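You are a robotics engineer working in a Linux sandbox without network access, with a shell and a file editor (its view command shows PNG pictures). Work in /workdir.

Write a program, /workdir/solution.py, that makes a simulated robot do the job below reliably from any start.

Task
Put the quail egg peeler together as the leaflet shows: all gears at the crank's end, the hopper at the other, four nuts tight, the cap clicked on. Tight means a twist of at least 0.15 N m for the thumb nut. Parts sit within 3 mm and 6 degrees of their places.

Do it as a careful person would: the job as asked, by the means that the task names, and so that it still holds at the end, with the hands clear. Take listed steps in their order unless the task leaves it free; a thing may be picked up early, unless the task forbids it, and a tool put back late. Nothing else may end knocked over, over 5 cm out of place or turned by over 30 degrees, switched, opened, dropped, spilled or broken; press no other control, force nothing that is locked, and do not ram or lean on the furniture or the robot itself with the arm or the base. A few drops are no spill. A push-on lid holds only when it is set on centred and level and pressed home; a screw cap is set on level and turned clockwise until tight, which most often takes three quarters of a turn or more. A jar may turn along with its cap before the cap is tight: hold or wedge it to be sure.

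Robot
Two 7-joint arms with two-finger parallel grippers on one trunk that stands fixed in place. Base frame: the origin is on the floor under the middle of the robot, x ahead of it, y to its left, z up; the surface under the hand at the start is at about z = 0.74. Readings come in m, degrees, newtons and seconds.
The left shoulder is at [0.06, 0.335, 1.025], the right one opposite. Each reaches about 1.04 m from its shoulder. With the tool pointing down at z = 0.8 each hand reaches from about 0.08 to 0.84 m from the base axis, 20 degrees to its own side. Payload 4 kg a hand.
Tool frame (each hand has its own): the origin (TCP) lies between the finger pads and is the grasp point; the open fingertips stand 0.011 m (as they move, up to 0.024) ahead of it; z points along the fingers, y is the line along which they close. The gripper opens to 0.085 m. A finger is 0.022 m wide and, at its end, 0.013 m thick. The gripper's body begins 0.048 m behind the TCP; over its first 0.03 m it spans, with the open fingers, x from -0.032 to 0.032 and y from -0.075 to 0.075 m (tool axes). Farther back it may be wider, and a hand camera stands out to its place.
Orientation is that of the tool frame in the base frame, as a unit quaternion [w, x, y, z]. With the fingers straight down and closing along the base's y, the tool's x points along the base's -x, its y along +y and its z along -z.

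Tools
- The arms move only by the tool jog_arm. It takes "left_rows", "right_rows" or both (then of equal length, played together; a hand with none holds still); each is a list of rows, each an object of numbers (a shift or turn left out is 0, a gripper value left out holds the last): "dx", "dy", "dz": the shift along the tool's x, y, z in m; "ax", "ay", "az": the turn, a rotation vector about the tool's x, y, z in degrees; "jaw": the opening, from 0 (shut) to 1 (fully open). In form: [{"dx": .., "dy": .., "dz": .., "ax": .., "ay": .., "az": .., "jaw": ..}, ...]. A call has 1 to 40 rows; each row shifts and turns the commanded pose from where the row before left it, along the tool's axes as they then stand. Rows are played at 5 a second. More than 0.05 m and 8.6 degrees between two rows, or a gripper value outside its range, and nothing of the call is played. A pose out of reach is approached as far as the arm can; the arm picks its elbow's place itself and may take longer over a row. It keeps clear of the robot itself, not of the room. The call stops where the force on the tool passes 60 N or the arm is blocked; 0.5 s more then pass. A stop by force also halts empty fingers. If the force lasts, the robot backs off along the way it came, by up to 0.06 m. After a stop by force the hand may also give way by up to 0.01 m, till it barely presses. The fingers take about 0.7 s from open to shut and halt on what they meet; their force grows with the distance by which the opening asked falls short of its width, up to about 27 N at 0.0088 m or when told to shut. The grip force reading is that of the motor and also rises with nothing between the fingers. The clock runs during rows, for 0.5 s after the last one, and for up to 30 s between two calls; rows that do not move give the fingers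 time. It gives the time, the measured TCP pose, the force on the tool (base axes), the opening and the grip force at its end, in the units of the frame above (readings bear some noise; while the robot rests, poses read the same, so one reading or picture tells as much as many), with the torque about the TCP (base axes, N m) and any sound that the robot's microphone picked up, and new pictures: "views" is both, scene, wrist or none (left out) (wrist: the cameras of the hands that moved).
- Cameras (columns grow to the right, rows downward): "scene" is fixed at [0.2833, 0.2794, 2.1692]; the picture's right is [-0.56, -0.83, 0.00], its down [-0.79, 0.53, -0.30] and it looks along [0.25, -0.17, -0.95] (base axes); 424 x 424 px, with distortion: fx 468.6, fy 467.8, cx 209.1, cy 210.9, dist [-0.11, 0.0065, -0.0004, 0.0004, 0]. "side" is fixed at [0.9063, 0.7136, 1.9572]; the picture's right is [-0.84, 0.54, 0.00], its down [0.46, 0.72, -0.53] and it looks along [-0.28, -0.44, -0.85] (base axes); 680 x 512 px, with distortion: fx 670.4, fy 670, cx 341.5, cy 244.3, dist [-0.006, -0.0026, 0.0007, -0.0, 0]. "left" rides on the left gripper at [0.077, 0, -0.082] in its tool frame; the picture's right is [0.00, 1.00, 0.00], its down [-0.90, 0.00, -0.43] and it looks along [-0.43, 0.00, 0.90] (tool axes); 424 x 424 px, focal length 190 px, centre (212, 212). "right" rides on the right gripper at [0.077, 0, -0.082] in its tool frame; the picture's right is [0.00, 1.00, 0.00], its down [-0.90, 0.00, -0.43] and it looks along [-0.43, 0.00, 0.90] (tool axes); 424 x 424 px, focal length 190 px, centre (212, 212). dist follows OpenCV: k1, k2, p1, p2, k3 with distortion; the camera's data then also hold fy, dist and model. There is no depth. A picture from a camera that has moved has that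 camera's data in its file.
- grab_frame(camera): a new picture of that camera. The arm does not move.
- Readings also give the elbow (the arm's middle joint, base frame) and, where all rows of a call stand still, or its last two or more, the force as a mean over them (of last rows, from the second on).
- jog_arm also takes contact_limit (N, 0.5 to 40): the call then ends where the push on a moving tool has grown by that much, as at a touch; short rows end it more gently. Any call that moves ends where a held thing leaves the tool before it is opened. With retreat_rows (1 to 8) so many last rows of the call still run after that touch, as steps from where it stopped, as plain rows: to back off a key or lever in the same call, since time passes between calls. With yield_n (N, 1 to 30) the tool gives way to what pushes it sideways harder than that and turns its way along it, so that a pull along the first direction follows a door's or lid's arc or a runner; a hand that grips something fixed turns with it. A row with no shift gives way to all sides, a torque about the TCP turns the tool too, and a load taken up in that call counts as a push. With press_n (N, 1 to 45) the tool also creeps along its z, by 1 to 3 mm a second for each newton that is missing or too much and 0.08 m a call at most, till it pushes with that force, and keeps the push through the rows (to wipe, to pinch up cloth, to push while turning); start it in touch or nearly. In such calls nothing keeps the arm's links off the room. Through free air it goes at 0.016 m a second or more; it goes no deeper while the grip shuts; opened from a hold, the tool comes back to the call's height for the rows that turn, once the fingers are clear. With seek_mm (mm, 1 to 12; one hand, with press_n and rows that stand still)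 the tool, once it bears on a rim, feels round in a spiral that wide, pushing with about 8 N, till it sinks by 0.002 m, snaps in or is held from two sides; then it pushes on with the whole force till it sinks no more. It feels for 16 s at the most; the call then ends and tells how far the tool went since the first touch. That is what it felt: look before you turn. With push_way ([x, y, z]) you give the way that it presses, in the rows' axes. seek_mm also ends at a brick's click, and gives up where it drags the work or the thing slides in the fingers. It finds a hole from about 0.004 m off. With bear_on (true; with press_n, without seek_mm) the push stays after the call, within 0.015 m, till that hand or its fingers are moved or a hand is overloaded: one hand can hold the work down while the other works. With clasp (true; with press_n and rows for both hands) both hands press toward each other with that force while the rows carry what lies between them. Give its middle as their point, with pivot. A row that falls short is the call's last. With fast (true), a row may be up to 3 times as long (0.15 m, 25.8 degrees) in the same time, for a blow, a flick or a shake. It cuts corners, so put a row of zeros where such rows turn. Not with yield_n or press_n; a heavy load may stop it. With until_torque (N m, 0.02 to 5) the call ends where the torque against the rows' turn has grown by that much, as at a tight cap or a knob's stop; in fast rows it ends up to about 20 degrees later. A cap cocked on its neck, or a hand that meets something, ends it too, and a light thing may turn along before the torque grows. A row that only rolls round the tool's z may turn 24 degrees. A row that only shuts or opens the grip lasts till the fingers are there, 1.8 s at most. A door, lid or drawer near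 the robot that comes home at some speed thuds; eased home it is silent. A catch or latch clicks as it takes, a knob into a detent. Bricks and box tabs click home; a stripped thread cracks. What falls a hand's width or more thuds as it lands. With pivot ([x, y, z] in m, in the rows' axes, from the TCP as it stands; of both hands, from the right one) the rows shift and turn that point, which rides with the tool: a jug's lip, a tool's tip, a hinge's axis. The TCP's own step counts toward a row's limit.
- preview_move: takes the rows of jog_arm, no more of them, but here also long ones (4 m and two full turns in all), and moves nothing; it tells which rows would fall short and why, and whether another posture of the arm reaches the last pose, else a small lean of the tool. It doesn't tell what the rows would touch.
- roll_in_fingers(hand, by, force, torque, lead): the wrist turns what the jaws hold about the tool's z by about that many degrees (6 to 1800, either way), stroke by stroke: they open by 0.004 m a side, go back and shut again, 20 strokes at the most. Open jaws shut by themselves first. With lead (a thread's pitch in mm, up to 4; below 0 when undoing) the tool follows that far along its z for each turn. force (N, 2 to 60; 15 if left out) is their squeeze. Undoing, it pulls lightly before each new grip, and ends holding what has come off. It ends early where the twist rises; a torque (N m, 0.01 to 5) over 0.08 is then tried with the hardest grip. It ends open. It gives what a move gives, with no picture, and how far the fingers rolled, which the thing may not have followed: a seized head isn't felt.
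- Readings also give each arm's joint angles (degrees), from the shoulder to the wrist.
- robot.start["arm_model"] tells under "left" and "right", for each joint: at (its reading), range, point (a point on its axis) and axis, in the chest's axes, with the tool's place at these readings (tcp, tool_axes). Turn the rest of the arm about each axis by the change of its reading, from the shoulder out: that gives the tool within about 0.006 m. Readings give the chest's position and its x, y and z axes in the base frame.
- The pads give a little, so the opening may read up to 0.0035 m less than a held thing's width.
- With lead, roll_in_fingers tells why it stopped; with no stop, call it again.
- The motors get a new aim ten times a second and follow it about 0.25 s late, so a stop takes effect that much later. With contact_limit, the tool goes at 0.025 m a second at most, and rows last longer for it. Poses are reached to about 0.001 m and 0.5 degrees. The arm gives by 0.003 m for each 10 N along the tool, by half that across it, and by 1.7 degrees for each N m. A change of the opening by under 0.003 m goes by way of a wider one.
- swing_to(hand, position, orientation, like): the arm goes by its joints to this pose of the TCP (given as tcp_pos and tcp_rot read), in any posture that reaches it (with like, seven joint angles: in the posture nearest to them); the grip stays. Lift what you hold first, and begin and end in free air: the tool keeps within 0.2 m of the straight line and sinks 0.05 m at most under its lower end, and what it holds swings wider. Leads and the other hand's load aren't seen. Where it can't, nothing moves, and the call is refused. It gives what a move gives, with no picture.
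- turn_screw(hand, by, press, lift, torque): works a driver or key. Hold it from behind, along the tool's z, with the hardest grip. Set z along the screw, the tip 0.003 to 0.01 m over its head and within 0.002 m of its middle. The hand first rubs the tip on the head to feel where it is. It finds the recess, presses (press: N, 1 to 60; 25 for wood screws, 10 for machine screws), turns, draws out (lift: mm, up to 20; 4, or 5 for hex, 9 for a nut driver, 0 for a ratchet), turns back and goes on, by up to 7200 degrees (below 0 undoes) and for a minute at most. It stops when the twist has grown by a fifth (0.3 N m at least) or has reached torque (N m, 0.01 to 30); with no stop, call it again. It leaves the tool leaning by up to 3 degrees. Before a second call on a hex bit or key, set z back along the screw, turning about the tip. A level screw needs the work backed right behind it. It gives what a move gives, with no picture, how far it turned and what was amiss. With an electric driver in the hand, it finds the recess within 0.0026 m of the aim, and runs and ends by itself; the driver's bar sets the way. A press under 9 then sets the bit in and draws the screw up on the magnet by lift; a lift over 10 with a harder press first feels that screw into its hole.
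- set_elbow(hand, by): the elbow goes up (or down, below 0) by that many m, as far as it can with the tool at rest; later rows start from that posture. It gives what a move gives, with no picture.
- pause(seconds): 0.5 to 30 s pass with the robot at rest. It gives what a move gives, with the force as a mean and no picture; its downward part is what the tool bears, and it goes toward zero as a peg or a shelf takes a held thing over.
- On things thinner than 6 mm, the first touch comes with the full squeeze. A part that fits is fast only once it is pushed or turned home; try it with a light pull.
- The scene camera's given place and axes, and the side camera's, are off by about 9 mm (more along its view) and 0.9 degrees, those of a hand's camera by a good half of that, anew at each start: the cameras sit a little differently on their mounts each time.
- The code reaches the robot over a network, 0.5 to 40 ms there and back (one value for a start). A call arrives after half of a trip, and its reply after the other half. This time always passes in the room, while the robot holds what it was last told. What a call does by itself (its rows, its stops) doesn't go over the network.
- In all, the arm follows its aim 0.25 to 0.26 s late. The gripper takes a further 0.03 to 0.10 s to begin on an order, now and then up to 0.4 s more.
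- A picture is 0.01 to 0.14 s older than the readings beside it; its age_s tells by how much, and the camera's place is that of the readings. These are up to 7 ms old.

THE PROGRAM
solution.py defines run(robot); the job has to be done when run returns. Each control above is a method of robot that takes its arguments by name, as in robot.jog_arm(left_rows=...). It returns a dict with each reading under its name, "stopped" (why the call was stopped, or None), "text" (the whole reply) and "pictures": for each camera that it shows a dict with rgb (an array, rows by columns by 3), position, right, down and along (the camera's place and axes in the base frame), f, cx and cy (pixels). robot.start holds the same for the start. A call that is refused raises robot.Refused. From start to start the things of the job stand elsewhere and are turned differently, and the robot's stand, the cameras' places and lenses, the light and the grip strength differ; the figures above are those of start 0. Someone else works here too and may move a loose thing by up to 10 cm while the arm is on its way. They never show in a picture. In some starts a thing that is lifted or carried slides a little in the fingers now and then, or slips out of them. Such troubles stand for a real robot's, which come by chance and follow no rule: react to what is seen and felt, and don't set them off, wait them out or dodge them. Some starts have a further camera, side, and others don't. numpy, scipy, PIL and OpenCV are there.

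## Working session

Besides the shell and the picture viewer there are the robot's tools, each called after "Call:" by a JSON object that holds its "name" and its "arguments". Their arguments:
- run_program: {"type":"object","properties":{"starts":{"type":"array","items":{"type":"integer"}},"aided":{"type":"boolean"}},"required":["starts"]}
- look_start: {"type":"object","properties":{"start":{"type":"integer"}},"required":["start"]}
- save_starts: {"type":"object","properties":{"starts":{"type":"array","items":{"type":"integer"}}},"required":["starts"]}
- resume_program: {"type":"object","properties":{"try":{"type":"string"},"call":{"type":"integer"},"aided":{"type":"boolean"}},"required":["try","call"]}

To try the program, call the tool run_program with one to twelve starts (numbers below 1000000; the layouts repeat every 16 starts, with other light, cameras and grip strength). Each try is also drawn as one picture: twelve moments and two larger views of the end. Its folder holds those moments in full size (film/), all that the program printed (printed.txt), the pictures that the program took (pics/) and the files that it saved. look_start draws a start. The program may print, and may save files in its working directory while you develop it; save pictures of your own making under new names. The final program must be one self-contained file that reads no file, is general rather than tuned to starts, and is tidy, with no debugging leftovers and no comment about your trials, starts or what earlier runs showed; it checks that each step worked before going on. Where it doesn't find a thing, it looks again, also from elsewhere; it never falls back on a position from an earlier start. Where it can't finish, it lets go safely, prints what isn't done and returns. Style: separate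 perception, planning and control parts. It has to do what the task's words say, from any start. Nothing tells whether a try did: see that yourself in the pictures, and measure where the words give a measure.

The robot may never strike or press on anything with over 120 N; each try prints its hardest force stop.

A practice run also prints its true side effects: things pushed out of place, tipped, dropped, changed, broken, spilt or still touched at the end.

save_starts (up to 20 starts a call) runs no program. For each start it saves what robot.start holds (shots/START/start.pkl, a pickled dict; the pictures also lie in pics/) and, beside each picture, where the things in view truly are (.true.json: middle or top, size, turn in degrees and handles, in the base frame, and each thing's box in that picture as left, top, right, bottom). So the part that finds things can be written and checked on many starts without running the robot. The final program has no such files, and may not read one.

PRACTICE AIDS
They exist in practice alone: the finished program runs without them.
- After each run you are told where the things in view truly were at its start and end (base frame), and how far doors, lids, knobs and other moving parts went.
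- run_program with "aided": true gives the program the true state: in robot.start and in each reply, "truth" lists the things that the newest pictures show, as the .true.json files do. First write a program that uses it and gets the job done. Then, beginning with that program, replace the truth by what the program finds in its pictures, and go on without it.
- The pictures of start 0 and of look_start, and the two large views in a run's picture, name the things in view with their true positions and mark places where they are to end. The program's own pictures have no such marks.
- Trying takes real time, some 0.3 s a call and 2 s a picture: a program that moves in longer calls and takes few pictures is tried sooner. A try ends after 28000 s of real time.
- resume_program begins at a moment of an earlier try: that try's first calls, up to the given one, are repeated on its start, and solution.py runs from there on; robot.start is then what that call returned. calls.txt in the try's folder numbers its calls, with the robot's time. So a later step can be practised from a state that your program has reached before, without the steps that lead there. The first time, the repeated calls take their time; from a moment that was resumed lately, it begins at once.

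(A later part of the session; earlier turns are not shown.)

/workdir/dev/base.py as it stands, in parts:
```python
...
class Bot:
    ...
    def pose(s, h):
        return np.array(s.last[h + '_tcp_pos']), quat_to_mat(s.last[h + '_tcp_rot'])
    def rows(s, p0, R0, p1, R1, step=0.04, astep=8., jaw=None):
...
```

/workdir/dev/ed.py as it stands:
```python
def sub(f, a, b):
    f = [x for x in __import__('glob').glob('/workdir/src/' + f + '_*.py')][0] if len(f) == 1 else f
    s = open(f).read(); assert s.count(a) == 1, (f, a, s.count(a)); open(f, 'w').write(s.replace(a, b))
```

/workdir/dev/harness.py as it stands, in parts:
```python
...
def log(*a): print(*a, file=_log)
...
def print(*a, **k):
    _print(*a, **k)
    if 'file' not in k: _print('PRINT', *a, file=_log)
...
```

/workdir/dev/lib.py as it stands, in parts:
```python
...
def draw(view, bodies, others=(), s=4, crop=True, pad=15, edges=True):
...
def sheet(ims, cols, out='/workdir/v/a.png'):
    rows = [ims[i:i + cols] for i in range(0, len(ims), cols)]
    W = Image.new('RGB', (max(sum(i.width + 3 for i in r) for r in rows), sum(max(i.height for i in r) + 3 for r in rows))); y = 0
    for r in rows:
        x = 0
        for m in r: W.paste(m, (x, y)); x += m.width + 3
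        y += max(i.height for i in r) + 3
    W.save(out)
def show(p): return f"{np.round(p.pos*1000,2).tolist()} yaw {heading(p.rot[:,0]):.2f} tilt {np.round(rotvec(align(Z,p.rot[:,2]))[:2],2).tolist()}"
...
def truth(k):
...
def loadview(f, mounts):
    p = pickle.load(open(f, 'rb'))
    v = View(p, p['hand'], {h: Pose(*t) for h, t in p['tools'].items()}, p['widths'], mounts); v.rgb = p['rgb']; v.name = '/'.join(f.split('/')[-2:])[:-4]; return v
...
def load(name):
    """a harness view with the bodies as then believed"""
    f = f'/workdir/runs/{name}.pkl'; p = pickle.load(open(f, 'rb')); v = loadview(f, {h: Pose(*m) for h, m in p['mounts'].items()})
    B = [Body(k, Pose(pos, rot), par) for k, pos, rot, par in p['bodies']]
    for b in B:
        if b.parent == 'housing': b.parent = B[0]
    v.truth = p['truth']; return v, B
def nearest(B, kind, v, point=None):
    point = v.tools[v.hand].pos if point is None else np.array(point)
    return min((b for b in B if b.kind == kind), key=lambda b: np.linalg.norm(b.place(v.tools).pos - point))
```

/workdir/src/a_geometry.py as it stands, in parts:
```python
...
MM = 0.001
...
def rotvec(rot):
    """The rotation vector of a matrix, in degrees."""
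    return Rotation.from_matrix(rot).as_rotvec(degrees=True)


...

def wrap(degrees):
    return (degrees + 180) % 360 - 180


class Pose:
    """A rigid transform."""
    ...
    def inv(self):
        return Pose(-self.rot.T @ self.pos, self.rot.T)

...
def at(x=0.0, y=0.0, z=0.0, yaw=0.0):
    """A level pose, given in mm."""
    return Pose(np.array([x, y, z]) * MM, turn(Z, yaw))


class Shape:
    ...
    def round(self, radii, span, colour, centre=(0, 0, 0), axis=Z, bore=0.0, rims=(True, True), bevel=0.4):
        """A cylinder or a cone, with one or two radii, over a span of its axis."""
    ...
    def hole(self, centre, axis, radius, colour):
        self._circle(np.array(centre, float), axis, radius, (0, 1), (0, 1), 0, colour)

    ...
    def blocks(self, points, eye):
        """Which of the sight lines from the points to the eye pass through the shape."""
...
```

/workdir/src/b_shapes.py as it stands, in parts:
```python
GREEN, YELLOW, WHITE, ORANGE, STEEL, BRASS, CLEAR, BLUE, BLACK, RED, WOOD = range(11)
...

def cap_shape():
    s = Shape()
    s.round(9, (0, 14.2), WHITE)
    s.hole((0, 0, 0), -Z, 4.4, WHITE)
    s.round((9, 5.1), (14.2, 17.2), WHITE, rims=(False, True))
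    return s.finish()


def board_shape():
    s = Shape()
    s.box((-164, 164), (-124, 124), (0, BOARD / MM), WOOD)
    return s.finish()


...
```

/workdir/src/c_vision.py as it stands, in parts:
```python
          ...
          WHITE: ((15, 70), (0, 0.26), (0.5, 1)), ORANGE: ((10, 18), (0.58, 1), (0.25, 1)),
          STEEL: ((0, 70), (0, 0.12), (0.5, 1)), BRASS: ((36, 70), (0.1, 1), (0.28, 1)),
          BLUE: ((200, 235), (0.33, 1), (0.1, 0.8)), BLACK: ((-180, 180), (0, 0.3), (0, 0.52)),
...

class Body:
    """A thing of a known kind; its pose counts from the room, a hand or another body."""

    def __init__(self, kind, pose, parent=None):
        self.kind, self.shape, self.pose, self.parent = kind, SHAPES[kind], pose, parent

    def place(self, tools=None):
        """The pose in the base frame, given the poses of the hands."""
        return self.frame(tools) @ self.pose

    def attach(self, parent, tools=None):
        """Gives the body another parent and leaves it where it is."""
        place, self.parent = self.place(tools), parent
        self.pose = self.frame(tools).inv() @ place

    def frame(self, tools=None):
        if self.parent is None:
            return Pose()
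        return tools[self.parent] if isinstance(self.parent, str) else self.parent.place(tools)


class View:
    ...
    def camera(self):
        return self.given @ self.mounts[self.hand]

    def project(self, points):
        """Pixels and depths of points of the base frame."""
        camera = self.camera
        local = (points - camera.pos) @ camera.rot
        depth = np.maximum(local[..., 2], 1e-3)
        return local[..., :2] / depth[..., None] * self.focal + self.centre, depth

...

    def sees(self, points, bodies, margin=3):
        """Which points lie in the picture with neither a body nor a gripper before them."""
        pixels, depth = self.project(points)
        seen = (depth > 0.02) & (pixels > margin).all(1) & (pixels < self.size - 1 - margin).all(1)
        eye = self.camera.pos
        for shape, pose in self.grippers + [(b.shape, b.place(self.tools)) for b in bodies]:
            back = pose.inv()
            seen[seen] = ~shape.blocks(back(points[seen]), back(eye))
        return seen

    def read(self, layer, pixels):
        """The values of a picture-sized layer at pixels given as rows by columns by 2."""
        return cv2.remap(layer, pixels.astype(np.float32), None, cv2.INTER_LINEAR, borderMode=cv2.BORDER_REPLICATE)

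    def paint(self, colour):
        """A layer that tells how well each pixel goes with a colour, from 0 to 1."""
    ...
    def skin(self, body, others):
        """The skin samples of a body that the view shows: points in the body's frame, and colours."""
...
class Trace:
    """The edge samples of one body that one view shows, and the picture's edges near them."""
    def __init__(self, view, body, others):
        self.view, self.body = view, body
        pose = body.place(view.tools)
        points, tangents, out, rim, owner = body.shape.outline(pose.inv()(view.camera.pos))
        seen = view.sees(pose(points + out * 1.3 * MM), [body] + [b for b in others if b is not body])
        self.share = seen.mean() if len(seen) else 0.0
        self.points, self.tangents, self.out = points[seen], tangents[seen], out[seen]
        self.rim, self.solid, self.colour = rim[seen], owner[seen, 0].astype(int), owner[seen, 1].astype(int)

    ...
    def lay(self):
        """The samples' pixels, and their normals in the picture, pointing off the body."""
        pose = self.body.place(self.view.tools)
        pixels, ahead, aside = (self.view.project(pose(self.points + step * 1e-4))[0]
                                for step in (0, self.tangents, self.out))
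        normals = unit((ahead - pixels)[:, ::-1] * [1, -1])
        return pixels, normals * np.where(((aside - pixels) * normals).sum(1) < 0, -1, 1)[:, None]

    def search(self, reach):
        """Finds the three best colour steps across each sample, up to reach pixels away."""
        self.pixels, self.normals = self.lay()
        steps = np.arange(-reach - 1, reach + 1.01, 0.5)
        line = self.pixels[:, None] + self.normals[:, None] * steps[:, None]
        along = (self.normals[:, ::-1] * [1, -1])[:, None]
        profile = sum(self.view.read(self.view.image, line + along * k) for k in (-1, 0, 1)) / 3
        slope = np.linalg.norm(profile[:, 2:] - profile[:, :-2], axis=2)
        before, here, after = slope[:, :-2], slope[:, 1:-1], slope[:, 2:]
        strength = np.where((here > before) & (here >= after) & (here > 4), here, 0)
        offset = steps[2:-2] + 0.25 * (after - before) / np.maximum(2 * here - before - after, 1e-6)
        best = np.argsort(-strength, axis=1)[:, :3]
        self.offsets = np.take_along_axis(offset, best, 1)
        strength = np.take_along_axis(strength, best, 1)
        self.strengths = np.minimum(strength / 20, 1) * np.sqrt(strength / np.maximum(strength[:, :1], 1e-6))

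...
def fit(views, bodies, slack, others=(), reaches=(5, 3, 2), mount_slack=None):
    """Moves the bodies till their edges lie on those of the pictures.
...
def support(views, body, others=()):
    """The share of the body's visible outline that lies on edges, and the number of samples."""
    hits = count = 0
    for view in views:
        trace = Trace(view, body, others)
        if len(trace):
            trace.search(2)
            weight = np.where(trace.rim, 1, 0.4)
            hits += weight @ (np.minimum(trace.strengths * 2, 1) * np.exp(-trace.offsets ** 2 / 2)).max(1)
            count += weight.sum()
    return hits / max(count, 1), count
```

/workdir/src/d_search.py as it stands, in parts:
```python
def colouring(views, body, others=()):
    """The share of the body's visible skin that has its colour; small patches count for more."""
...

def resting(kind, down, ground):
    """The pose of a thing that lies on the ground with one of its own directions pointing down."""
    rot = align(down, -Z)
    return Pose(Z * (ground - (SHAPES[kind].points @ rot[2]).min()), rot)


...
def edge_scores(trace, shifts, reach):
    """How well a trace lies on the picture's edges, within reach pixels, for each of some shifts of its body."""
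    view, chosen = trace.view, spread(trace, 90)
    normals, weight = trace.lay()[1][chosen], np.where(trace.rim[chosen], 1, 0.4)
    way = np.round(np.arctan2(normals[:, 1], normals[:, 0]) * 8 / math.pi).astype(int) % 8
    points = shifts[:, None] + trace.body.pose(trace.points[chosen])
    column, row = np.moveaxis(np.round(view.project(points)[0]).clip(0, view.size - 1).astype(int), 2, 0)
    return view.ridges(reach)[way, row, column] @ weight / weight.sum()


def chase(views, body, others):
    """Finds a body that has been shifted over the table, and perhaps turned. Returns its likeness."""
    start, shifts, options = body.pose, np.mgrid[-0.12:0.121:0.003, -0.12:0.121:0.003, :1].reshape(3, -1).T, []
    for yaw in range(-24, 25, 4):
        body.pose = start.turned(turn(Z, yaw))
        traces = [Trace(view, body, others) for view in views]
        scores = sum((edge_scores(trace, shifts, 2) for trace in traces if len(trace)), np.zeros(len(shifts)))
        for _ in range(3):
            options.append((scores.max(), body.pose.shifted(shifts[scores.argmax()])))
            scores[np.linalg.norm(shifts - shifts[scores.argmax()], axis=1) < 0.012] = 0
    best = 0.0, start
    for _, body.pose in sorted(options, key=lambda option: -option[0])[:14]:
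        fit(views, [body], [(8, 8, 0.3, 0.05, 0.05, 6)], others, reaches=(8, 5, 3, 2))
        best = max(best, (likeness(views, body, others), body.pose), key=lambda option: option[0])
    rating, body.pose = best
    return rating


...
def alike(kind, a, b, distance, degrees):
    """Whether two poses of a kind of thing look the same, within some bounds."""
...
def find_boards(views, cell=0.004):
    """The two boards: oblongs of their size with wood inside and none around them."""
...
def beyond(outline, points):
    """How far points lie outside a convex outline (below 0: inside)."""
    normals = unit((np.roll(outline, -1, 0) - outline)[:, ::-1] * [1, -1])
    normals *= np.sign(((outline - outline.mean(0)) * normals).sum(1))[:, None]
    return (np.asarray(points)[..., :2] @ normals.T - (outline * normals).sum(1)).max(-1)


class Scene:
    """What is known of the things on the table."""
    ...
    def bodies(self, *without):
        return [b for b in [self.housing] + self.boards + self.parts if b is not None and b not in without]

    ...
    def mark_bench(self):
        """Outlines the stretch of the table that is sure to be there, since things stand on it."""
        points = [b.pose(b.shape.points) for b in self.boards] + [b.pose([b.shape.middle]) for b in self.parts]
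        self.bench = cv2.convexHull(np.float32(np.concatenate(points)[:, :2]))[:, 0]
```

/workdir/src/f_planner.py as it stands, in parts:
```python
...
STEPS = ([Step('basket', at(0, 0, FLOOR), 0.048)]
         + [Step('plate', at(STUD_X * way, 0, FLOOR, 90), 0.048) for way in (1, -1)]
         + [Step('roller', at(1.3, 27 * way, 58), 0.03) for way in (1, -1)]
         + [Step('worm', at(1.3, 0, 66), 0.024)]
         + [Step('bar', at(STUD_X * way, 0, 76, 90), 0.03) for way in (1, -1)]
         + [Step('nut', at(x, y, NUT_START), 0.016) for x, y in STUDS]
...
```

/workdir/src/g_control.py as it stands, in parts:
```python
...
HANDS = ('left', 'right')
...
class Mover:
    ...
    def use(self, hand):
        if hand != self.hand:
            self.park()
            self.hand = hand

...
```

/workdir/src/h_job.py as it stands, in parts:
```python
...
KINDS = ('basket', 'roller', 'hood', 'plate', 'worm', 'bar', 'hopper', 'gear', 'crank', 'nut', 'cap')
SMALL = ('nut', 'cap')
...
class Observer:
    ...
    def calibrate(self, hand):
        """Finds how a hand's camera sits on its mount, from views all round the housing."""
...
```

```bash
cd /workdir && ls -d runs/01* | tr '\n' ' '; cat > dev/t20.py <<'EOF'
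# colour statistics of the parts, from views in which they fit well
exec(open('dev/lib.py').read())
out=[]
for d in sorted(glob.glob('runs/01[0-9]_*')):
    files=sorted(glob.glob(d+'/v*.pkl'))
    for f in files[:110]:
        try: v,B=load(f[5:-4])
        except Exception as e: continue
        if len(B)<5: continue
        for b in B:
            if np.linalg.norm(b.place(v.tools).pos-v.camera.pos)>0.4: continue
            s,n=support([v],b,B)
            if n<20 or s<(0.4 if b.kind=='board' else 0.55 if b.kind=='cap' else 0.7): continue
            pts,cols=v.skin(b,B)
            if not len(pts): continue
            px=v.project(b.place(v.tools)(pts))[0]
            rgb=v.read(v.image,px[None])[0]
            for c in set(cols): out.append((d[5:],v.hand,f[-8:-4],b.kind,int(c),isinstance(b.parent,str),rgb[cols==c].astype(np.uint8)))
pickle.dump(out,open('dev/colours.pkl','wb')); print(len(out))
EOF
time python dev/t20.py
```

```text
runs/010_start0 runs/011_start0 runs/012_start0 runs/013_start1 runs/013_start10 runs/013_start11 runs/013_start14 runs/013_start15 runs/013_start2 runs/013_start3 runs/013_start4 runs/013_start5 runs/013_start6 runs/013_start7 runs/013_start9 runs/014_start13 runs/014_start16 runs/014_start2 runs/014_start7 runs/015_start16 runs/016_start13 runs/017_start13 runs/018_start22 runs/018_start24 runs/018_start29 runs/018_start32 runs/019_start33 runs/019_start34 runs/019_start35 runs/019_start36 runs/019_start37 runs/019_start39 runs/019_start42 runs/019_start43 5658
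real	2m6.491s
user	2m46.637s
sys	0m1.485s
```

```bash
cd /workdir && cat > /tmp/t.py <<'EOF'
import pickle,numpy as np,matplotlib; matplotlib.use('Agg')
EOF
python /tmp/t.py; cat > /tmp/t.py <<'EOF'
import pickle,numpy as np,collections,cv2
from PIL import Image,ImageDraw
D=pickle.load(open('dev/colours.pkl','rb'))
def lc(rgb):
    rgb=rgb.astype(float)+2; return np.c_[np.log(rgb[:,0]/rgb[:,1]),np.log(rgb[:,2]/rgb[:,1])]
ref=collections.defaultdict(list)
for run,hand,v,kind,c,held,rgb in D:
    if kind=='housing' and c==0:
        ok=(rgb.max(1)<245)&(rgb.max(1)>50)
        ref[run,hand].append(lc(rgb[ok]))
ref={k:np.median(np.concatenate(v),0) for k,v in ref.items()}
for k in sorted(ref): print(k,np.round(ref[k],3), end='; ')
mean=np.mean(list(ref.values()),0); print('\nmean',mean,np.std(list(ref.values()),0))
groups=collections.defaultdict(list)
for run,hand,v,kind,c,held,rgb in D:
    if (run,hand) not in ref: continue
    ok=(rgb.max(1)<250)&(rgb.max(1)>40)
    if ok.sum()>=3: 
        m=np.median(lc(rgb[ok]),0); groups[kind,c].append([*m,*(m-ref[run,hand]+mean),np.median(rgb.max(1)),(rgb.max(1)>=250).mean()])
for k in sorted(groups):
    g=np.array(groups[k]); print(k,len(g),'raw',np.round(np.median(g[:,:2],0),2),np.round(g[:,:2].std(0),3),'bal',np.round(np.median(g[:,2:4],0),2),np.round(g[:,2:4].std(0),3),'val',np.percentile(g[:,4],[1,50,99]).round(),'sat',g[:,5].mean().round(2))
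EOF
python /tmp/t.py
```

```text
('014_start13', 'left') [-0.196 -0.341]; ('014_start13', 'right') [-0.244 -0.341]; ('014_start16', 'left') [-0.209 -0.283]; ('014_start16', 'right') [-0.199 -0.329]; ('014_start2', 'left') [-0.249 -0.267]; ('014_start2', 'right') [-0.173 -0.313]; ('014_start7', 'left') [-0.201 -0.364]; ('014_start7', 'right') [-0.199 -0.317]; ('016_start13', 'left') [-0.151 -0.256]; ('016_start13', 'right') [-0.204 -0.274]; ('017_start13', 'left') [-0.152 -0.281]; ('017_start13', 'right') [-0.205 -0.225]; ('018_start22', 'left') [-0.209 -0.272]; ('018_start22', 'right') [-0.128 -0.313]; ('018_start24', 'left') [-0.197 -0.28 ]; ('018_start24', 'right') [-0.076 -0.347]; ('018_start29', 'left') [-0.195 -0.312]; ('018_start29', 'right') [-0.176 -0.281]; ('018_start32', 'left') [-0.223 -0.384]; ('019_start34', 'left') [-0.212 -0.248]; ('019_start34', 'right') [-0.212 -0.293]; ('019_start35', 'left') [-0.144 -0.263]; ('019_start35', 'right') [-0.079 -0.29 ]; ('019_start36', 'left') [-0.204 -0.293]; ('019_start36', 'right') [-0.241 -0.205]; ('019_start37', 'left') [-0.121 -0.293]; ('019_start37', 'right') [-0.137 -0.295]; ('019_start39', 'left') [-0.134 -0.396]; ('019_start39', 'right') [-0.139 -0.372]; ('019_start43', 'left') [-0.165 -0.306]; ('019_start43', 'right') [-0.14  -0.314]; 
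mean [-0.1779556  -0.30153239] [0.04378575 0.04313396]
('bar', 4) 509 raw [ 0.02 -0.  ] [0.085 0.066] bal [-0.   -0.02] [0.073 0.061] val [118. 210. 254.] sat 0.28
('basket', 1) 348 raw [ 0.21 -1.05] [0.086 0.355] bal [ 0.21 -1.05] [0.08  0.349] val [ 58. 104. 185.] sat 0.01
('board', 10) 639 raw [ 0.25 -0.26] [0.106 0.106] bal [ 0.25 -0.26] [0.097 0.102] val [ 47. 108. 175.] sat 0.0
('cap', 2) 272 raw [ 0.03 -0.05] [0.058 0.042] bal [ 0.01 -0.06] [0.05  0.044] val [104. 238. 254.] sat 0.24
('crank', 9) 94 raw [ 0.92 -0.14] [0.101 0.09 ] bal [ 0.92 -0.14] [0.085 0.073] val [ 80. 148. 210.] sat 0.0
('gear', 8) 163 raw [0.01 0.  ] [0.07  0.036] bal [ 0.01 -0.  ] [0.061 0.033] val [ 24.  51. 107.] sat 0.0
('hood', 2) 103 raw [ 0.04 -0.07] [0.027 0.025] bal [ 0.03 -0.07] [0.023 0.037] val [135. 186. 254.] sat 0.13
('hopper', 7) 123 raw [-0.41  0.27] [0.114 0.055] bal [-0.4   0.27] [0.107 0.044] val [ 43.  85. 135.] sat 0.0
('housing', 0) 603 raw [-0.17 -0.29] [0.052 0.065] bal [-0.18 -0.3 ] [0.025 0.054] val [ 65. 108. 174.] sat 0.0
('housing', 4) 231 raw [0.01 0.  ] [0.034 0.036] bal [-0. -0.] [0.033 0.031] val [ 64. 176. 252.] sat 0.05
('housing', 8) 102 raw [-0.16  0.02] [0.048 0.061] bal [-0.16  0.  ] [0.036 0.047] val [36. 55. 99.] sat 0.0
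('nut', 5) 748 raw [ 0.24 -0.97] [0.098 0.27 ] bal [ 0.22 -0.98] [0.088 0.268] val [ 89. 194. 254.] sat 0.18
('plate', 2) 331 raw [ 0.04 -0.08] [0.053 0.07 ] bal [ 0.02 -0.08] [0.029 0.061] val [ 79. 163. 254.] sat 0.09
('roller', 3) 543 raw [ 0.71 -0.45] [0.084 0.082] bal [ 0.71 -0.46] [0.066 0.073] val [ 93. 158. 219.] sat 0.01
('roller', 8) 182 raw [ 0.   -0.04] [0.111 0.089] bal [-0.01 -0.04] [0.098 0.076] val [ 23.  50. 192.] sat 0.0
('worm', 2) 20 raw [ 0.06 -0.07] [0.061 0.065] bal [ 0.04 -0.07] [0.036 0.058] val [112. 206. 251.] sat 0.14
('worm', 8) 11 raw [ 0.01 -0.03] [0.118 0.092] bal [ 0.01 -0.03] [0.076 0.09 ] val [42. 52. 93.] sat 0.0Traceback (most recent call last):
  File "/tmp/t.py", line 1, in <module>
    import pickle,numpy as np,matplotlib; matplotlib.use('Agg')
    ^^^^^^^^^^^^^^^^^^^^^^^^^^^^^^^^^^^^
ModuleNotFoundError: No module named 'matplotlib'
```

```bash
cd /workdir && for d in runs/013_start1 runs/013_start10 runs/014_start2 runs/016_start13; do ls $d | tr '\n' ' ' | cut -c1-400; echo; done; python - <<'EOF'
import pickle
for n in (1,5,9,11,15):
    p=pickle.load(open(f'/workdir/runs/013_start10/v{n:03d}.pkl','rb')); print(p.keys(), p['hand'])
EOF
cat dev/t19.py dev/scn.py; head -30 runs/013_start10/log.txt | cut -c1-150
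```

```text
cal_005.pkl cal_006.pkl cal_007.pkl cal_008.pkl cal_009.pkl cal_010.pkl cal_011.pkl cal_012.pkl calls.txt film.png printed.txt solution.py survey_001.pkl survey_002.pkl survey_003.pkl survey_004.pkl 

cal_005.pkl cal_006.pkl cal_007.pkl cal_008.pkl cal_009.pkl cal_010.pkl cal_011.pkl cal_012.pkl calls.txt film.png printed.txt solution.py survey_001.pkl survey_002.pkl survey_003.pkl survey_004.pkl 

calls.txt film.png log.txt printed.txt solution.py state_00.pkl state_01.pkl state_02.pkl state_03.pkl state_04.pkl v001.pkl v002.pkl v003.pkl v004.pkl v005.pkl v006.pkl v007.pkl v008.pkl v009.pkl v010.pkl v011.pkl v012.pkl v013.pkl v014.pkl v015.pkl v016.pkl v017.pkl v018.pkl v019.pkl v020.pkl v021.pkl v022.pkl v023.pkl v024.pkl v025.pkl v026.pkl v027.pkl v028.pkl v029.pkl v030.pkl v031.pkl v032.

calls.txt film film.png log.txt pics printed.txt solution.py state_04.pkl state_05.pkl state_06.pkl state_07.pkl state_08.pkl state_09.pkl v001.pkl v002.pkl v003.pkl v004.pkl v005.pkl v006.pkl v007.pkl v008.pkl v009.pkl v010.pkl v011.pkl v012.pkl v013.pkl v014.pkl v015.pkl v016.pkl v017.pkl v018.pkl v019.pkl v020.pkl v021.pkl v022.pkl v023.pkl v024.pkl v025.pkl 

exec(open('/workdir/dev/lib.py').read())
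run = sys.argv[1]
v, B = load(f'{run}/v017'); V = [load(f'{run}/v{n:03d}')[0] for n in (1, 2, 3, 4, 9, 10, 15, 16)]
for x in V: x.mounts = v.mounts
sc = Scene(); sc.housing = B[0]; sc.boards = B[1:3]; sc.parts = B[3:]; o = Observer(sc, None, None)
for b in sc.parts:
    t0 = time.time(); r = o.refine(V, b); print(b.kind, f'{r:.2f}', show(b.pose), f'{time.time()-t0:.1f}')
exec(open('/workdir/dev/lib.py').read())
class R: pass
def scene_of(k):
    r = R(); r.start = pickle.load(open(f'/workdir/shots/{k}/start.pkl', 'rb')); rig = Rig(r); sc = Scene(); T = truth(k)
    sc.housing = [b for b in T if b.kind == 'housing'][0]; sc.parts = [b for b in T if b.kind != 'housing']
    bar = min(sc.loose('bar'), key=lambda b: b.pose.pos[0]); hood = sc.loose('hood')[0]
    f = f'/workdir/dev/found_{k}.pkl'
    if os.path.exists(f):
        M = pickle.load(open('/workdir/dev/mounts13.pkl', 'rb')); V = loadviews(f'013_start{k}', 'survey*', {h: Pose(*m) for h, m in M[k].items()})
        sc.boards = find_boards(V); [fit(V, [b], [(5, 5, .01, .01, .01, 2)], T) for b in sc.boards]
        F = pickle.load(open(f, 'rb')); sc.parts += [Body(kk, Pose(p, q)) for kk, p, q in F if kk == 'cap']
        sc.parts.append(Body('nut', Pose(min((p for kk, p, q in F if kk == 'nut'), key=lambda p: p[1]))))
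    else:
        sc.boards = [Body('board', Pose([*bar.pose([0, .092, 0])[:2], TABLE], bar.pose.rot @ turn(Z, 90))), Body('board', Pose([hood.pose.pos[0] - .1, hood.pose.pos[1] - .043, TABLE]))]
        sc.parts += [Body('cap', at(*(hood.pose.pos * 1000 + [-190, -140, 0]))), Body('nut', at(*(bar.pose.pos * 1000 + [-50, -100, -8])))]
    sc.boards.sort(key=lambda b: b.pose.pos[1]); sc.rack = sc.boards[0]
    sc.mark_bench(); return rig, sc
def plan_view(sc, s=.6, extra=()):
    im = Image.new('RGB', (int(1200 * s), int(750 * s)), 'white'); d = ImageDraw.Draw(im)
    f = lambda p: ((.65 - p[1]) * 1000 * s, (1.0 - p[0]) * 1000 * s)
    for b in sc.bodies():
        for C in b.shape.corners:
            o = cv2.convexHull(np.float32(b.place()(C)[:, :2]))[:, 0]; d.polygon([f(p) for p in o], outline=(150, 100, 50) if b.kind == 'board' else (0, 120, 0) if b.kind == 'housing' else (0, 0, 0))
    for shape, pose in extra:
        for C in shape.corners:
            o = cv2.convexHull(np.float32(pose(C)[:, :2]))[:, 0]; d.polygon([f(p) for p in o], outline=(255, 0, 0))
    return imTraceback (most recent call last):
  File "<stdin>", line 3, in <module>
FileNotFoundError: [Errno 2] No such file or directory: '/workdir/runs/013_start10/v001.pkl'
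head: cannot open 'runs/013_start10/log.txt' for reading: No such file or directory
```

```bash
cd /workdir && cat > /tmp/e2.py <<'EOF'
exec(open('dev/ed.py').read())
sub('d', '''def resting(kind, down, ground):''', '''def calibrate(views, housing):
    """Fits the housing and the mount of the camera that took some views of it, beginning at several
    depths of the mount. Returns how well the worst of the views then agrees."""
    hand, mounts, start = views[0].hand, views[0].mounts, housing.pose
    best = 0.0, start, Pose()
    for depth in (0, -10, 10):
        housing.pose, mounts[hand] = start, at(z=depth)
        for reaches in ((10, 7, 5, 3), (7, 5, 3, 2), (3, 2, 2)):
            fit(views, [housing], [(5, 5, 1, 0.3, 0.3, 2)], reaches=reaches, mount_slack=(5, 5, 8, 0.6, 0.6, 0.4))
        best = max(best, (min(support([v], housing)[0] for v in views), housing.pose, mounts[hand]), key=first)
        if best[0] > 0.78:
            break
    agreement, housing.pose, mounts[hand] = best
    return agreement


def resting(kind, down, ground):''')
sub('a', '''def wrap(degrees):''', '''def first(items):
    return items[0]


def wrap(degrees):''')
EOF
python /tmp/e2.py; grep -n '\bfirst\b' src/*.py | grep -v 'key=first' | cut -c1-140; cat > dev/t21.py <<'EOF'
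# offline calibration on stored surveys; caches housing, mounts and boards
exec(open('/workdir/dev/lib.py').read())
for run in sys.argv[1:]:
    mounts={h:Pose() for h in HANDS}
    V=[loadview(f'/workdir/runs/{run}/v{n:03d}.pkl',mounts) for n in range(1,15 if run.endswith('35') else 17)]
    if run.endswith('35'): V=[loadview(f'/workdir/runs/{run}/v{n:03d}.pkl',mounts) for n in range(15,31)]
    h=load(f'{run}/v{19 if run.endswith("35") else 5:03d}')[1][0]
    boards=sorted(find_boards(V[:4]),key=lambda b:b.pose.pos[1])
    for hand,vs in (('right',V[4:8]),('left',V[10:14])):
        if vs[0].hand!=hand: continue
        t0=time.time(); a=calibrate(vs,h)
        print(run,hand,f'{a:.2f}',show(h.pose),np.round(mounts[hand].pos*1000,1),np.round(rotvec(mounts[hand].rot),2),f'{time.time()-t0:.0f}s',flush=True)
    pickle.dump(dict(files=[v.name for v in V],h=(h.pose.pos,h.pose.rot),m={k:(m.pos,m.rot) for k,m in mounts.items()},b=[(b.pose.pos,b.pose.rot) for b in boards]),open(f'/workdir/dev/sv_{run}.pkl','wb'))
EOF
export OMP_NUM_THREADS=1; (python dev/t21.py 018_start22 018_start24 018_start29 018_start32 019_start33 019_start34 014_start2 014_start7 > /tmp/a.txt &  python dev/t21.py 019_start35 019_start36 019_start37 019_start39 019_start42 019_start43 014_start13 014_start16 > /tmp/b.txt; wait); cat /tmp/a.txt /tmp/b.txt
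```

```text
src/a_geometry.py:57:def first(items):
src/a_geometry.py:134:        """A convex, anticlockwise outline in the first two axes, drawn out along the third."""
src/d_search.py:199:    """The bodies of a kind that the views show where allowed, best first, each with its likeness.
src/e_reach.py:58:        first, last = (float(self.posture(p.pos, p.rot)[2]) for p in (start, goal))
src/e_reach.py:59:        first = roll + wrap(first - roll)
src/e_reach.py:60:        count = math.ceil(max(start.gap(goal)[0] / 0.044, abs(last - first) / 7.5, start.gap(goal)[1] / 7.5, 1))
src/e_reach.py:62:                                      start.rot[:, 2] * (1 - t) + goal.rot[:, 2] * t, first + (last - first) * t))
src/f_planner.py:114:            first = extra + np.array([g.cost for g in grips]) + self._strain(hand, pick_pos, pick_rot, 0.008)
src/f_planner.py:116:            first += np.abs(rolls_there - self.reach[hand].posture(tools[hand].pos, tools[hand].rot)[2]) / 100
src/f_planner.py:119:                costs.append(first + self._strain(hand, pos, rot, hover)
src/f_planner.py:150:        """The part and the plan for the first of some places, such that the others can be served too."""
src/f_planner.py:181:            first, last = (reach.leaned(p.shifted(Z * (height - p.pos[2]))) if p.pos[2] < height else p
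src/f_planner.py:183:            across = reach.sweep(first, roll, last)
src/f_planner.py:184:            checks = [a.toward(b, share) for a, b in zip([first] + across, across) for share in (0, 0.5)] + [last]
src/f_planner.py:188:        return [first] * (first is not start), across, [goal] * (last is not goal)
src/f_planner.py:191:        """Free and level places where a part can be put down upright, those near a point first."""
src/g_control.py:105:        for first in range(0, len(rows), 40):
src/g_control.py:106:            stop = self.rig.order('jog_arm', **{self.hand + '_rows': rows[first:first + 40]}, **options)
src/h_job.py:7:# How far a body may shift (mm) and turn (degrees) in a fit: at first, and if that does not convince.
src/h_job.py:17:# The kinds of parts, the plainest to see first.
src/h_job.py:441:        """Leaves the first nut of a bar just clear of it, since one tight nut alone would tip the bar."""
018_start22 right 0.80 [543.63, 164.12, 739.43] yaw 179.73 tilt [0.08, 0.05] [-1.3  2.8 -3. ] [-0.6   0.08  0.11] 2s
018_start22 left 0.79 [543.21, 162.71, 739.73] yaw 179.79 tilt [-0.01, 0.01] [-6.3  3.  -2.4] [0.63 0.32 0.24] 2s
018_start24 right 0.71 [625.89, 133.15, 739.64] yaw 147.78 tilt [-0.03, 0.34] [-1.4  1.6 -4.3] [-0.41  0.57  0.81] 5s
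018_start24 left 0.88 [627.03, 131.67, 740.12] yaw 148.27 tilt [-0.13, 0.02] [ 1.9 -1.2 -1.7] [ 0.21 -0.49  0.13] 2s
018_start29 right 0.83 [631.66, 38.07, 739.58] yaw 9.77 tilt [0.06, -0.05] [4.3 1.6 7.2] [0.03 0.39 0.41] 1s
018_start29 left 0.87 [633.02, 38.5, 740.18] yaw 9.92 tilt [0.02, 0.03] [-5.2  4.3 -9.4] [-0.01  0.13 -0.05] 1s
018_start32 right 0.83 [628.77, 59.52, 739.96] yaw -112.52 tilt [0.03, 0.08] [-0.9  1.2  0.7] [ 0.15  0.34 -0.44] 1s
018_start32 left 0.80 [628.14, 58.53, 740.39] yaw -112.09 tilt [-0.08, 0.11] [-2.3  4.3  4. ] [-0.29  0.57  0.54] 2s
019_start33 right 0.82 [611.36, -19.81, 739.97] yaw 87.34 tilt [0.25, 0.12] [  5.5  -4.9 -15.1] [-0.08 -0.03  0.78] 3s
019_start34 right 0.88 [620.29, 142.0, 740.09] yaw 27.00 tilt [0.14, 0.03] [ 2.7  2.1 -8.9] [-0.04  0.36  0.38] 1s
019_start34 left 0.88 [621.98, 142.23, 738.78] yaw 26.95 tilt [0.03, 0.04] [-2.7  7.5  4. ] [ 0.02 -0.26  0.54] 2s
014_start2 right 0.85 [620.78, 142.41, 739.47] yaw 27.12 tilt [0.03, 0.1] [ 1.3 -2.   3.4] [ 0.27 -0.09  0.42] 2s
014_start2 left 0.83 [619.63, 143.06, 739.74] yaw 26.96 tilt [-0.05, 0.09] [ 2.8 -0.5 -2.6] [-0.19 -0.37 -0.12] 2s
014_start7 right 0.89 [677.24, -45.04, 739.53] yaw -82.75 tilt [-0.07, 0.02] [ 2.9 -0.6  3.8] [-0.14 -0.02 -0.24] 2s
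014_start7 left 0.86 [676.57, -46.09, 740.32] yaw -82.76 tilt [-0.05, -0.02] [3.5 2.5 0.2] [ 0.11 -0.43 -0.36] 2s
019_start35 right 0.87 [597.55, 103.93, 739.44] yaw -90.13 tilt [-0.2, -0.1] [1.7 3.8 2.3] [0.08 0.07 0.13] 2s
019_start35 left 0.88 [595.85, 103.47, 739.67] yaw -89.83 tilt [-0.2, 0.04] [1.3 3.1 7.1] [ 0.01  0.09 -0.01] 2s
019_start36 right 0.85 [676.78, 56.31, 739.34] yaw -76.33 tilt [0.07, -0.07] [ 1.7 -3.5  0.4] [-0.23 -0.2  -0.13] 1s
019_start36 left 0.81 [676.49, 55.19, 740.07] yaw -76.44 tilt [0.01, -0.06] [ 1.  -1.3  3.5] [-0.11 -0.27 -0.56] 2s
019_start37 right 0.88 [659.26, 113.45, 739.35] yaw -80.87 tilt [-0.17, 0.02] [ -0.7   3.5 -10.6] [ 0.45  0.24 -0.07] 1s
019_start37 left 0.87 [657.65, 114.51, 739.91] yaw -81.17 tilt [-0.14, 0.04] [ -5.4   1.6 -10.1] [ 0.11 -0.36 -0.11] 2s
019_start39 right 0.84 [676.95, -46.03, 739.41] yaw -82.80 tilt [-0.1, 0.01] [-1.1  0.6  9.1] [ 0.71  0.36 -0.37] 1s
019_start39 left 0.88 [678.1, -44.76, 740.01] yaw -82.91 tilt [0.0, 0.08] [ 0.8 -1.5  7.6] [-0.02 -0.29 -0.35] 1s
019_start42 right 0.85 [455.27, 53.1, 739.38] yaw -97.83 tilt [0.15, 0.08] [-3.2 -1.1 -8.6] [ 0.02 -0.35  0.29] 1s
019_start42 left 0.86 [454.86, 54.67, 739.98] yaw -97.77 tilt [0.06, 0.11] [ -0.5   0.  -10.1] [-0.5   0.11 -0.72] 2s
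019_start43 right 0.75 [600.57, 120.57, 739.43] yaw 157.97 tilt [-0.06, 0.15] [ 1.2 -1.5  0.4] [-0.12  0.25  0.39] 5s
019_start43 left 0.85 [601.69, 121.58, 739.71] yaw 158.24 tilt [-0.08, 0.05] [ 3.8  0.9 -7.6] [ 1.03 -0.05 -0.05] 2s
014_start13 right 0.85 [632.51, 38.26, 739.95] yaw 9.91 tilt [0.06, -0.05] [ 2.6  0.6 -2.1] [ 0.07 -0.04  0.73] 2s
014_start13 left 0.82 [632.04, 39.33, 740.03] yaw 10.18 tilt [-0.0, -0.0] [ 2.9 -1.3 -3.2] [-0.1  -0.08  0.13] 2s
014_start16 right 0.86 [629.35, 59.43, 739.91] yaw -112.57 tilt [-0.02, -0.0] [ 4.5  6.8 -4.4] [ 0.16 -0.48  0.1 ] 2s
014_start16 left 0.86 [628.01, 58.28, 740.72] yaw -112.67 tilt [-0.08, 0.06] [-0.7  2.9 -8.9] [0.23 0.35 0.14] 2s
```

```bash
cd /workdir && cat > /tmp/e3.py <<'EOF'
exec(open('dev/ed.py').read())
sub('a', '''def first(items):
    return items[0]
''', '''def by_score(option):
    return option[0]
''')
sub('d', 'key=first', 'key=by_score')
import re,glob
for f in glob.glob('/workdir/src/*.py'):
    s=open(f).read(); s=s.replace('key=lambda option: option[0]','key=by_score'); open(f,'w').write(s)
sub('c', "STEEL: ((0, 70), (0, 0.12), (0.5, 1))", "STEEL: ((-180, 180), (0, 0.15), (0.4, 1))")
sub('c', '''    def search(self, reach):
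        """Finds the three''', '''    def weights(self):
        """How much each sample tells: a silhouette more than a fold, a rare direction more than a common one."""
        normals, plain = self.lay()[1], np.where(self.rim, 1, 0.4)
        weights = plain / (np.exp((normals @ normals.T - 1) * 12) @ plain + 1) ** BALANCE
        return weights * plain.sum() / weights.sum()

    def search(self, reach):
        """Finds the three''')
sub('c', "            weight = np.where(trace.rim, 1, 0.4)\n            hits", "            weight = trace.weights()\n            hits")
sub('c', "class Body:", "BALANCE = 0.7\n\n\nclass Body:")
sub('d', "np.where(trace.rim[chosen], 1, 0.4)", "trace.weights()[chosen]")
sub('b', """    s.round(9, (0, 14.2), WHITE)
    s.hole((0, 0, 0), -Z, 4.4, WHITE)
    s.round((9, 5.1), (14.2, 17.2), WHITE, rims=(False, True))
""", """    s.round(9, (0, 14.2), STEEL)
    s.hole((0, 0, 0), -Z, 4.4, STEEL)
    s.round((9, 5.1), (14.2, 17.2), STEEL, rims=(False, True))
""")
EOF
python /tmp/e3.py; cat > /tmp/t.py <<'EOF'
exec(open('dev/lib.py').read())
ims=[];raw=[]
for n in ('019_start37/v085','019_start37/v088','019_start37/v089','019_start37/v090','019_start37/v091','019_start43/v086','019_start34/v101','019_start35/v142','019_start35/v143','019_start35/v144'):
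    v,B=load(n)
    if not [b for b in B if b.kind=='cap']: B.append(Body('cap',at(500.3,-75.5,747.3)))
    b=nearest(B,'cap',v)
    fit([v],[b],[(3,3,.5,.1,.1,.1)],B)
    p,d=v.project(b.place(v.tools)(b.shape.middle)); p=p.astype(int); r=int(0.018*190/d)
    crop=(p[0]-r,p[1]-r,p[0]+r,p[1]+r)
    ims.append(draw(v,[b],B,s=340,crop=crop)); raw.append(draw(v,[b],B,s=340,crop=crop,edges=False))
sheet(raw[:5]+ims[:5]+raw[5:]+ims[5:],5)
EOF
python /tmp/t.py
```

```text
(no output)
```

View /workdir/v/a.png

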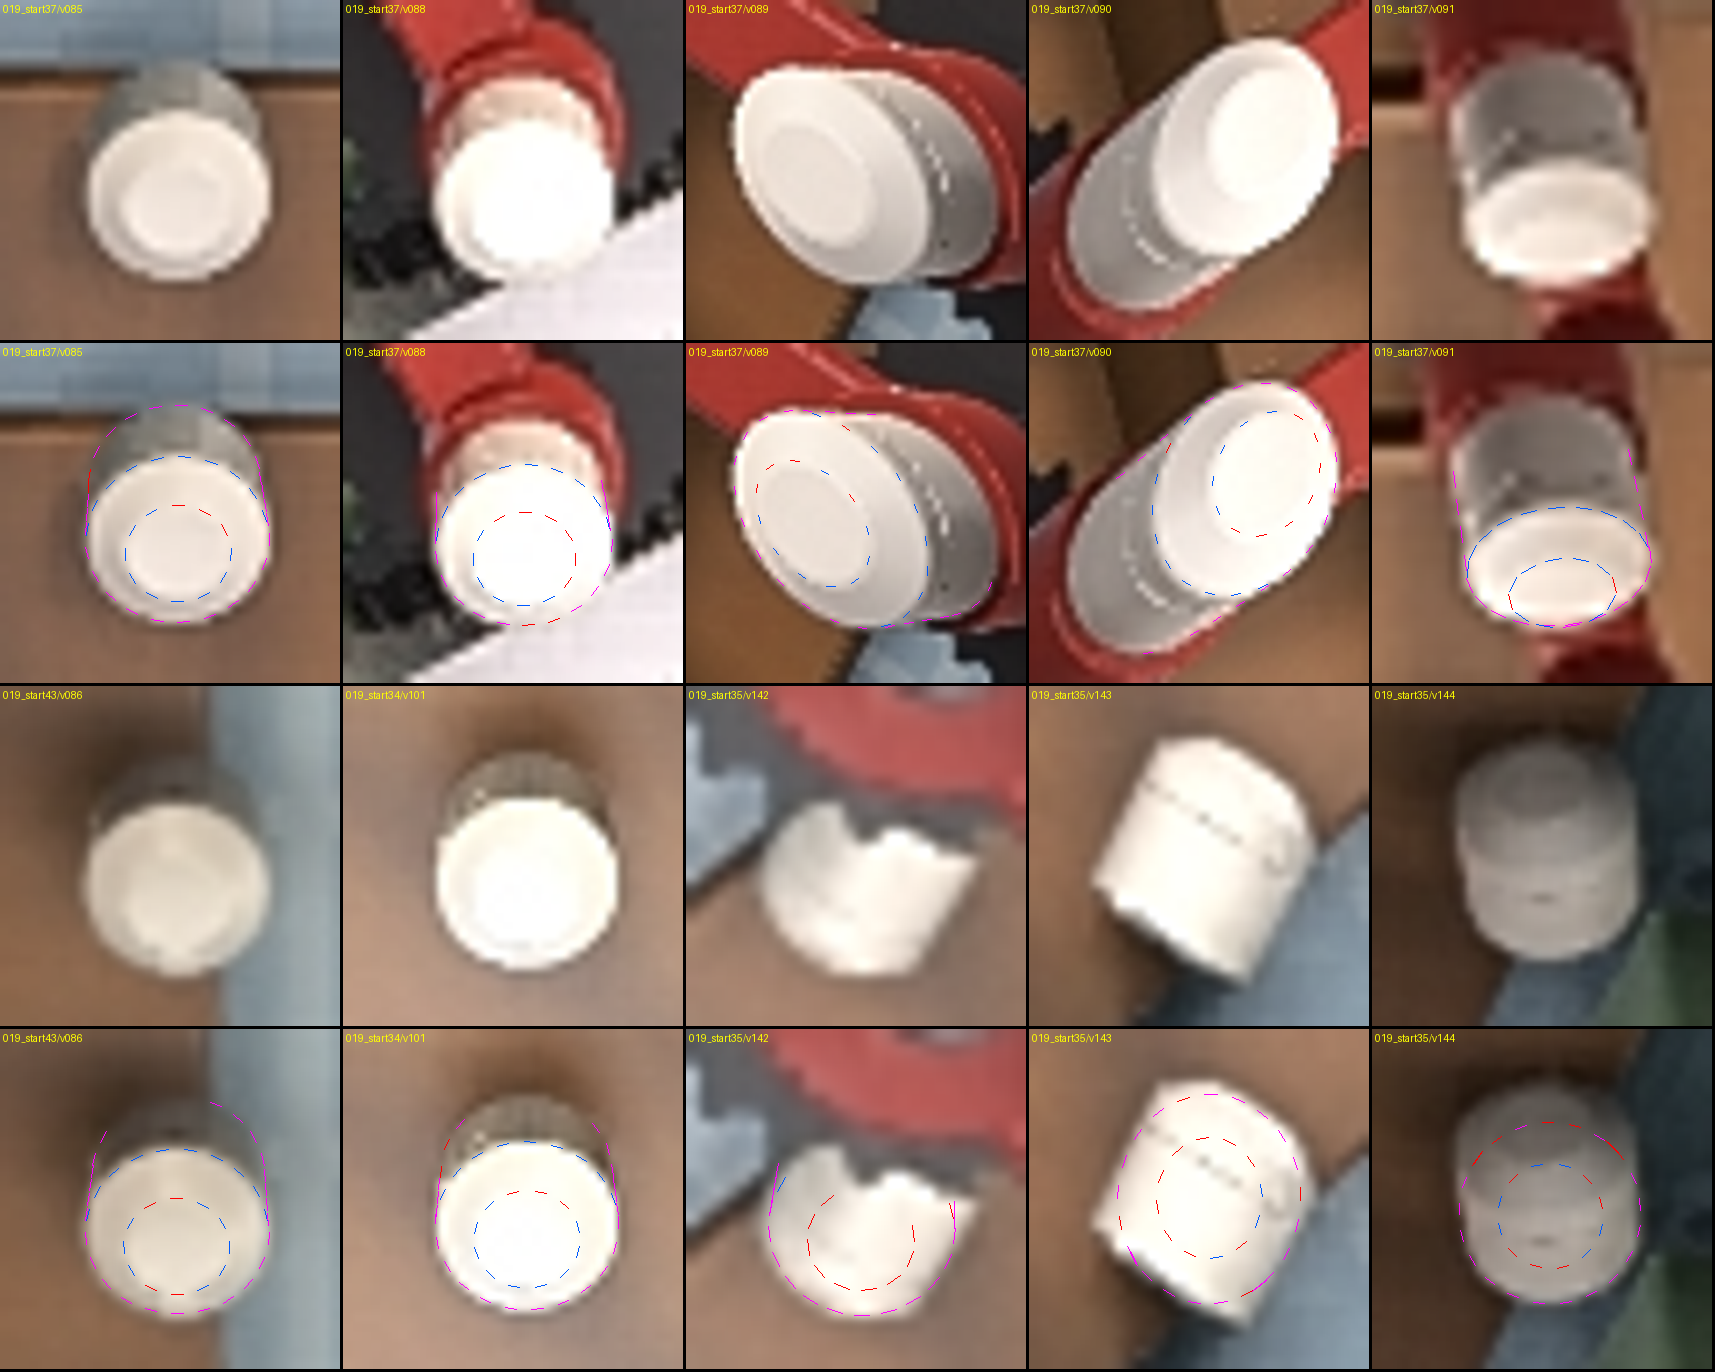

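```bash
cd /workdir && cat > /tmp/e4.py <<'EOF'
exec(open('dev/ed.py').read())
s=open('src/b_shapes.py').read(); a=s.index('def cap_shape'); b=s.index('def board_shape')
open('src/b_shapes.py','w').write(s[:a]+s[a:b].replace('STEEL','WHITE')+s[b:])
sub('c', '''        seen = (depth > 0.02) & (pixels > margin).all(1) & (pixels < self.size - 1 - margin).all(1)
        eye = self.camera.pos
        for shape, pose in self.grippers + [(b.shape, b.place(self.tools)) for b in bodies]:
            back = pose.inv()
            seen[seen] = ~shape.blocks(back(points[seen]), back(eye))
        return seen
''', '''        seen = (depth > 0.02) & (pixels > 3).all(1) & (pixels < self.size - 4).all(1)
        eye = self.camera.pos
        for shape, pose in self.grippers + [(b.shape, b.place(self.tools)) for b in bodies]:
            back = pose.inv()
            seen[seen] = ~shape.blocks(back(points[seen]), back(eye))
        return seen
''')
sub('c', "def sees(self, points, bodies, margin=3):", "def sees(self, points, bodies):")
sub('c', '''        seen = view.sees(pose(points + out * 1.3 * MM), [body] + [b for b in others if b is not body])
''', '''        seen = view.sees(pose(points + out * 1.3 * MM), [body])
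        lifted = pose(points[seen] + out[seen] * 0.5 * MM) + Z * 1.5 * MM  # off whatever the body stands on
        seen[seen] = view.sees(lifted, [b for b in others if b is not body])
''')
EOF
python /tmp/e4.py; cat > dev/t22.py <<'EOF'
# candidates of the survey with their features and labels
exec(open('/workdir/dev/lib.py').read())
def survey_of(run):
    S=pickle.load(open(f'/workdir/dev/sv_{run}.pkl','rb')); mounts={k:Pose(*m) for k,m in S['m'].items()}
    V=[loadview(f'/workdir/runs/{n}.pkl',mounts) for n in S['files']]
    sc=Scene(); sc.housing=Body('housing',Pose(*S['h'])); sc.boards=[Body('board',Pose(*b)) for b in S['b']]; sc.mark_bench()
    return V,sc
def label(b,T):
    return any(t.kind==b.kind and np.linalg.norm(t.pose(t.shape.middle)-b.pose(b.shape.middle))<0.007 and (b.kind in SMALL or alike(b.kind,t.pose,b.pose,0.007,25)) for t in T)
def outside(views,body,others):
    vals=[]
    for v in views:
        t=Trace(v,body,others)
        if t.rim.sum()<3: continue
        px,n=t.lay(); c=np.bincount(body.shape.skin[:,6].astype(int)[body.shape.skin[:,6]!=CLEAR]).argmax()
        vals+=list(v.read(v.paint(c),(px+n*3.5)[None,t.rim])[0])
    return np.mean(vals) if vals else 1
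if __name__=='__main__':
  for run in sys.argv[1:]:
    V,sc=survey_of(run); T=truth(int(run.split('start')[1])); wide=V[:4]; views=wide+V[8:10]+V[14:16]; around=V[4:8]+V[10:14]; rows=[]
    for kind in KINDS:
        count=sum(s.kind==kind for s in STEPS); scanned=views+around[1:3] if kind in SMALL else wide; t0=time.time()
        found=search(scanned,kind,lambda s:beyond(sc.bench,s)<0.05,sc.bodies(),count=count,witnesses=[v for v in views if v not in scanned])
        vs=scanned+[v for v in views if v not in scanned]; txt=''
        for r,b in found[:count+3]:
            f=[]
            for BALANCE in (0,0.5,0.7,0.9): f.append(support(vs,b,sc.bodies())[0])
            BALANCE=0.7
            rows.append((run,kind,label(b,T),r,f,support(vs,b,sc.bodies())[1],colouring(vs,b,sc.bodies()),outside(vs,b,sc.bodies()),b.pose.pos,b.pose.rot)); txt+=f" {r:.2f}{'+' if rows[-1][2] else ''}"
        print(run,kind,txt,f'{time.time()-t0:.0f}s',flush=True)
        sc.parts+=[b for r,b in found[:count] if r>.45]
    pickle.dump(rows,open(f'/workdir/dev/cand_{run}.pkl','wb'))
EOF
export OMP_NUM_THREADS=1; (python dev/t22.py 018_start22 018_start24 018_start29 018_start32 019_start34 014_start2 014_start7 > /tmp/a.txt &  python dev/t22.py 019_start35 019_start36 019_start37 019_start39 019_start42 019_start43 014_start13 > /tmp/b.txt; wait); cat /tmp/a.txt /tmp/b.txt | sort -k2,2 -s | awk '{k=$2; $2=""; sub(/^0[0-9]+_start/,"",$1); if(k!=p){printf "\n%s: ",k; p=k}; printf "%s |",$0}'
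```

```text
Still running in the background as job /tmp/bash_jobs.1000/cd06e1b95868 (pid 2774).
```

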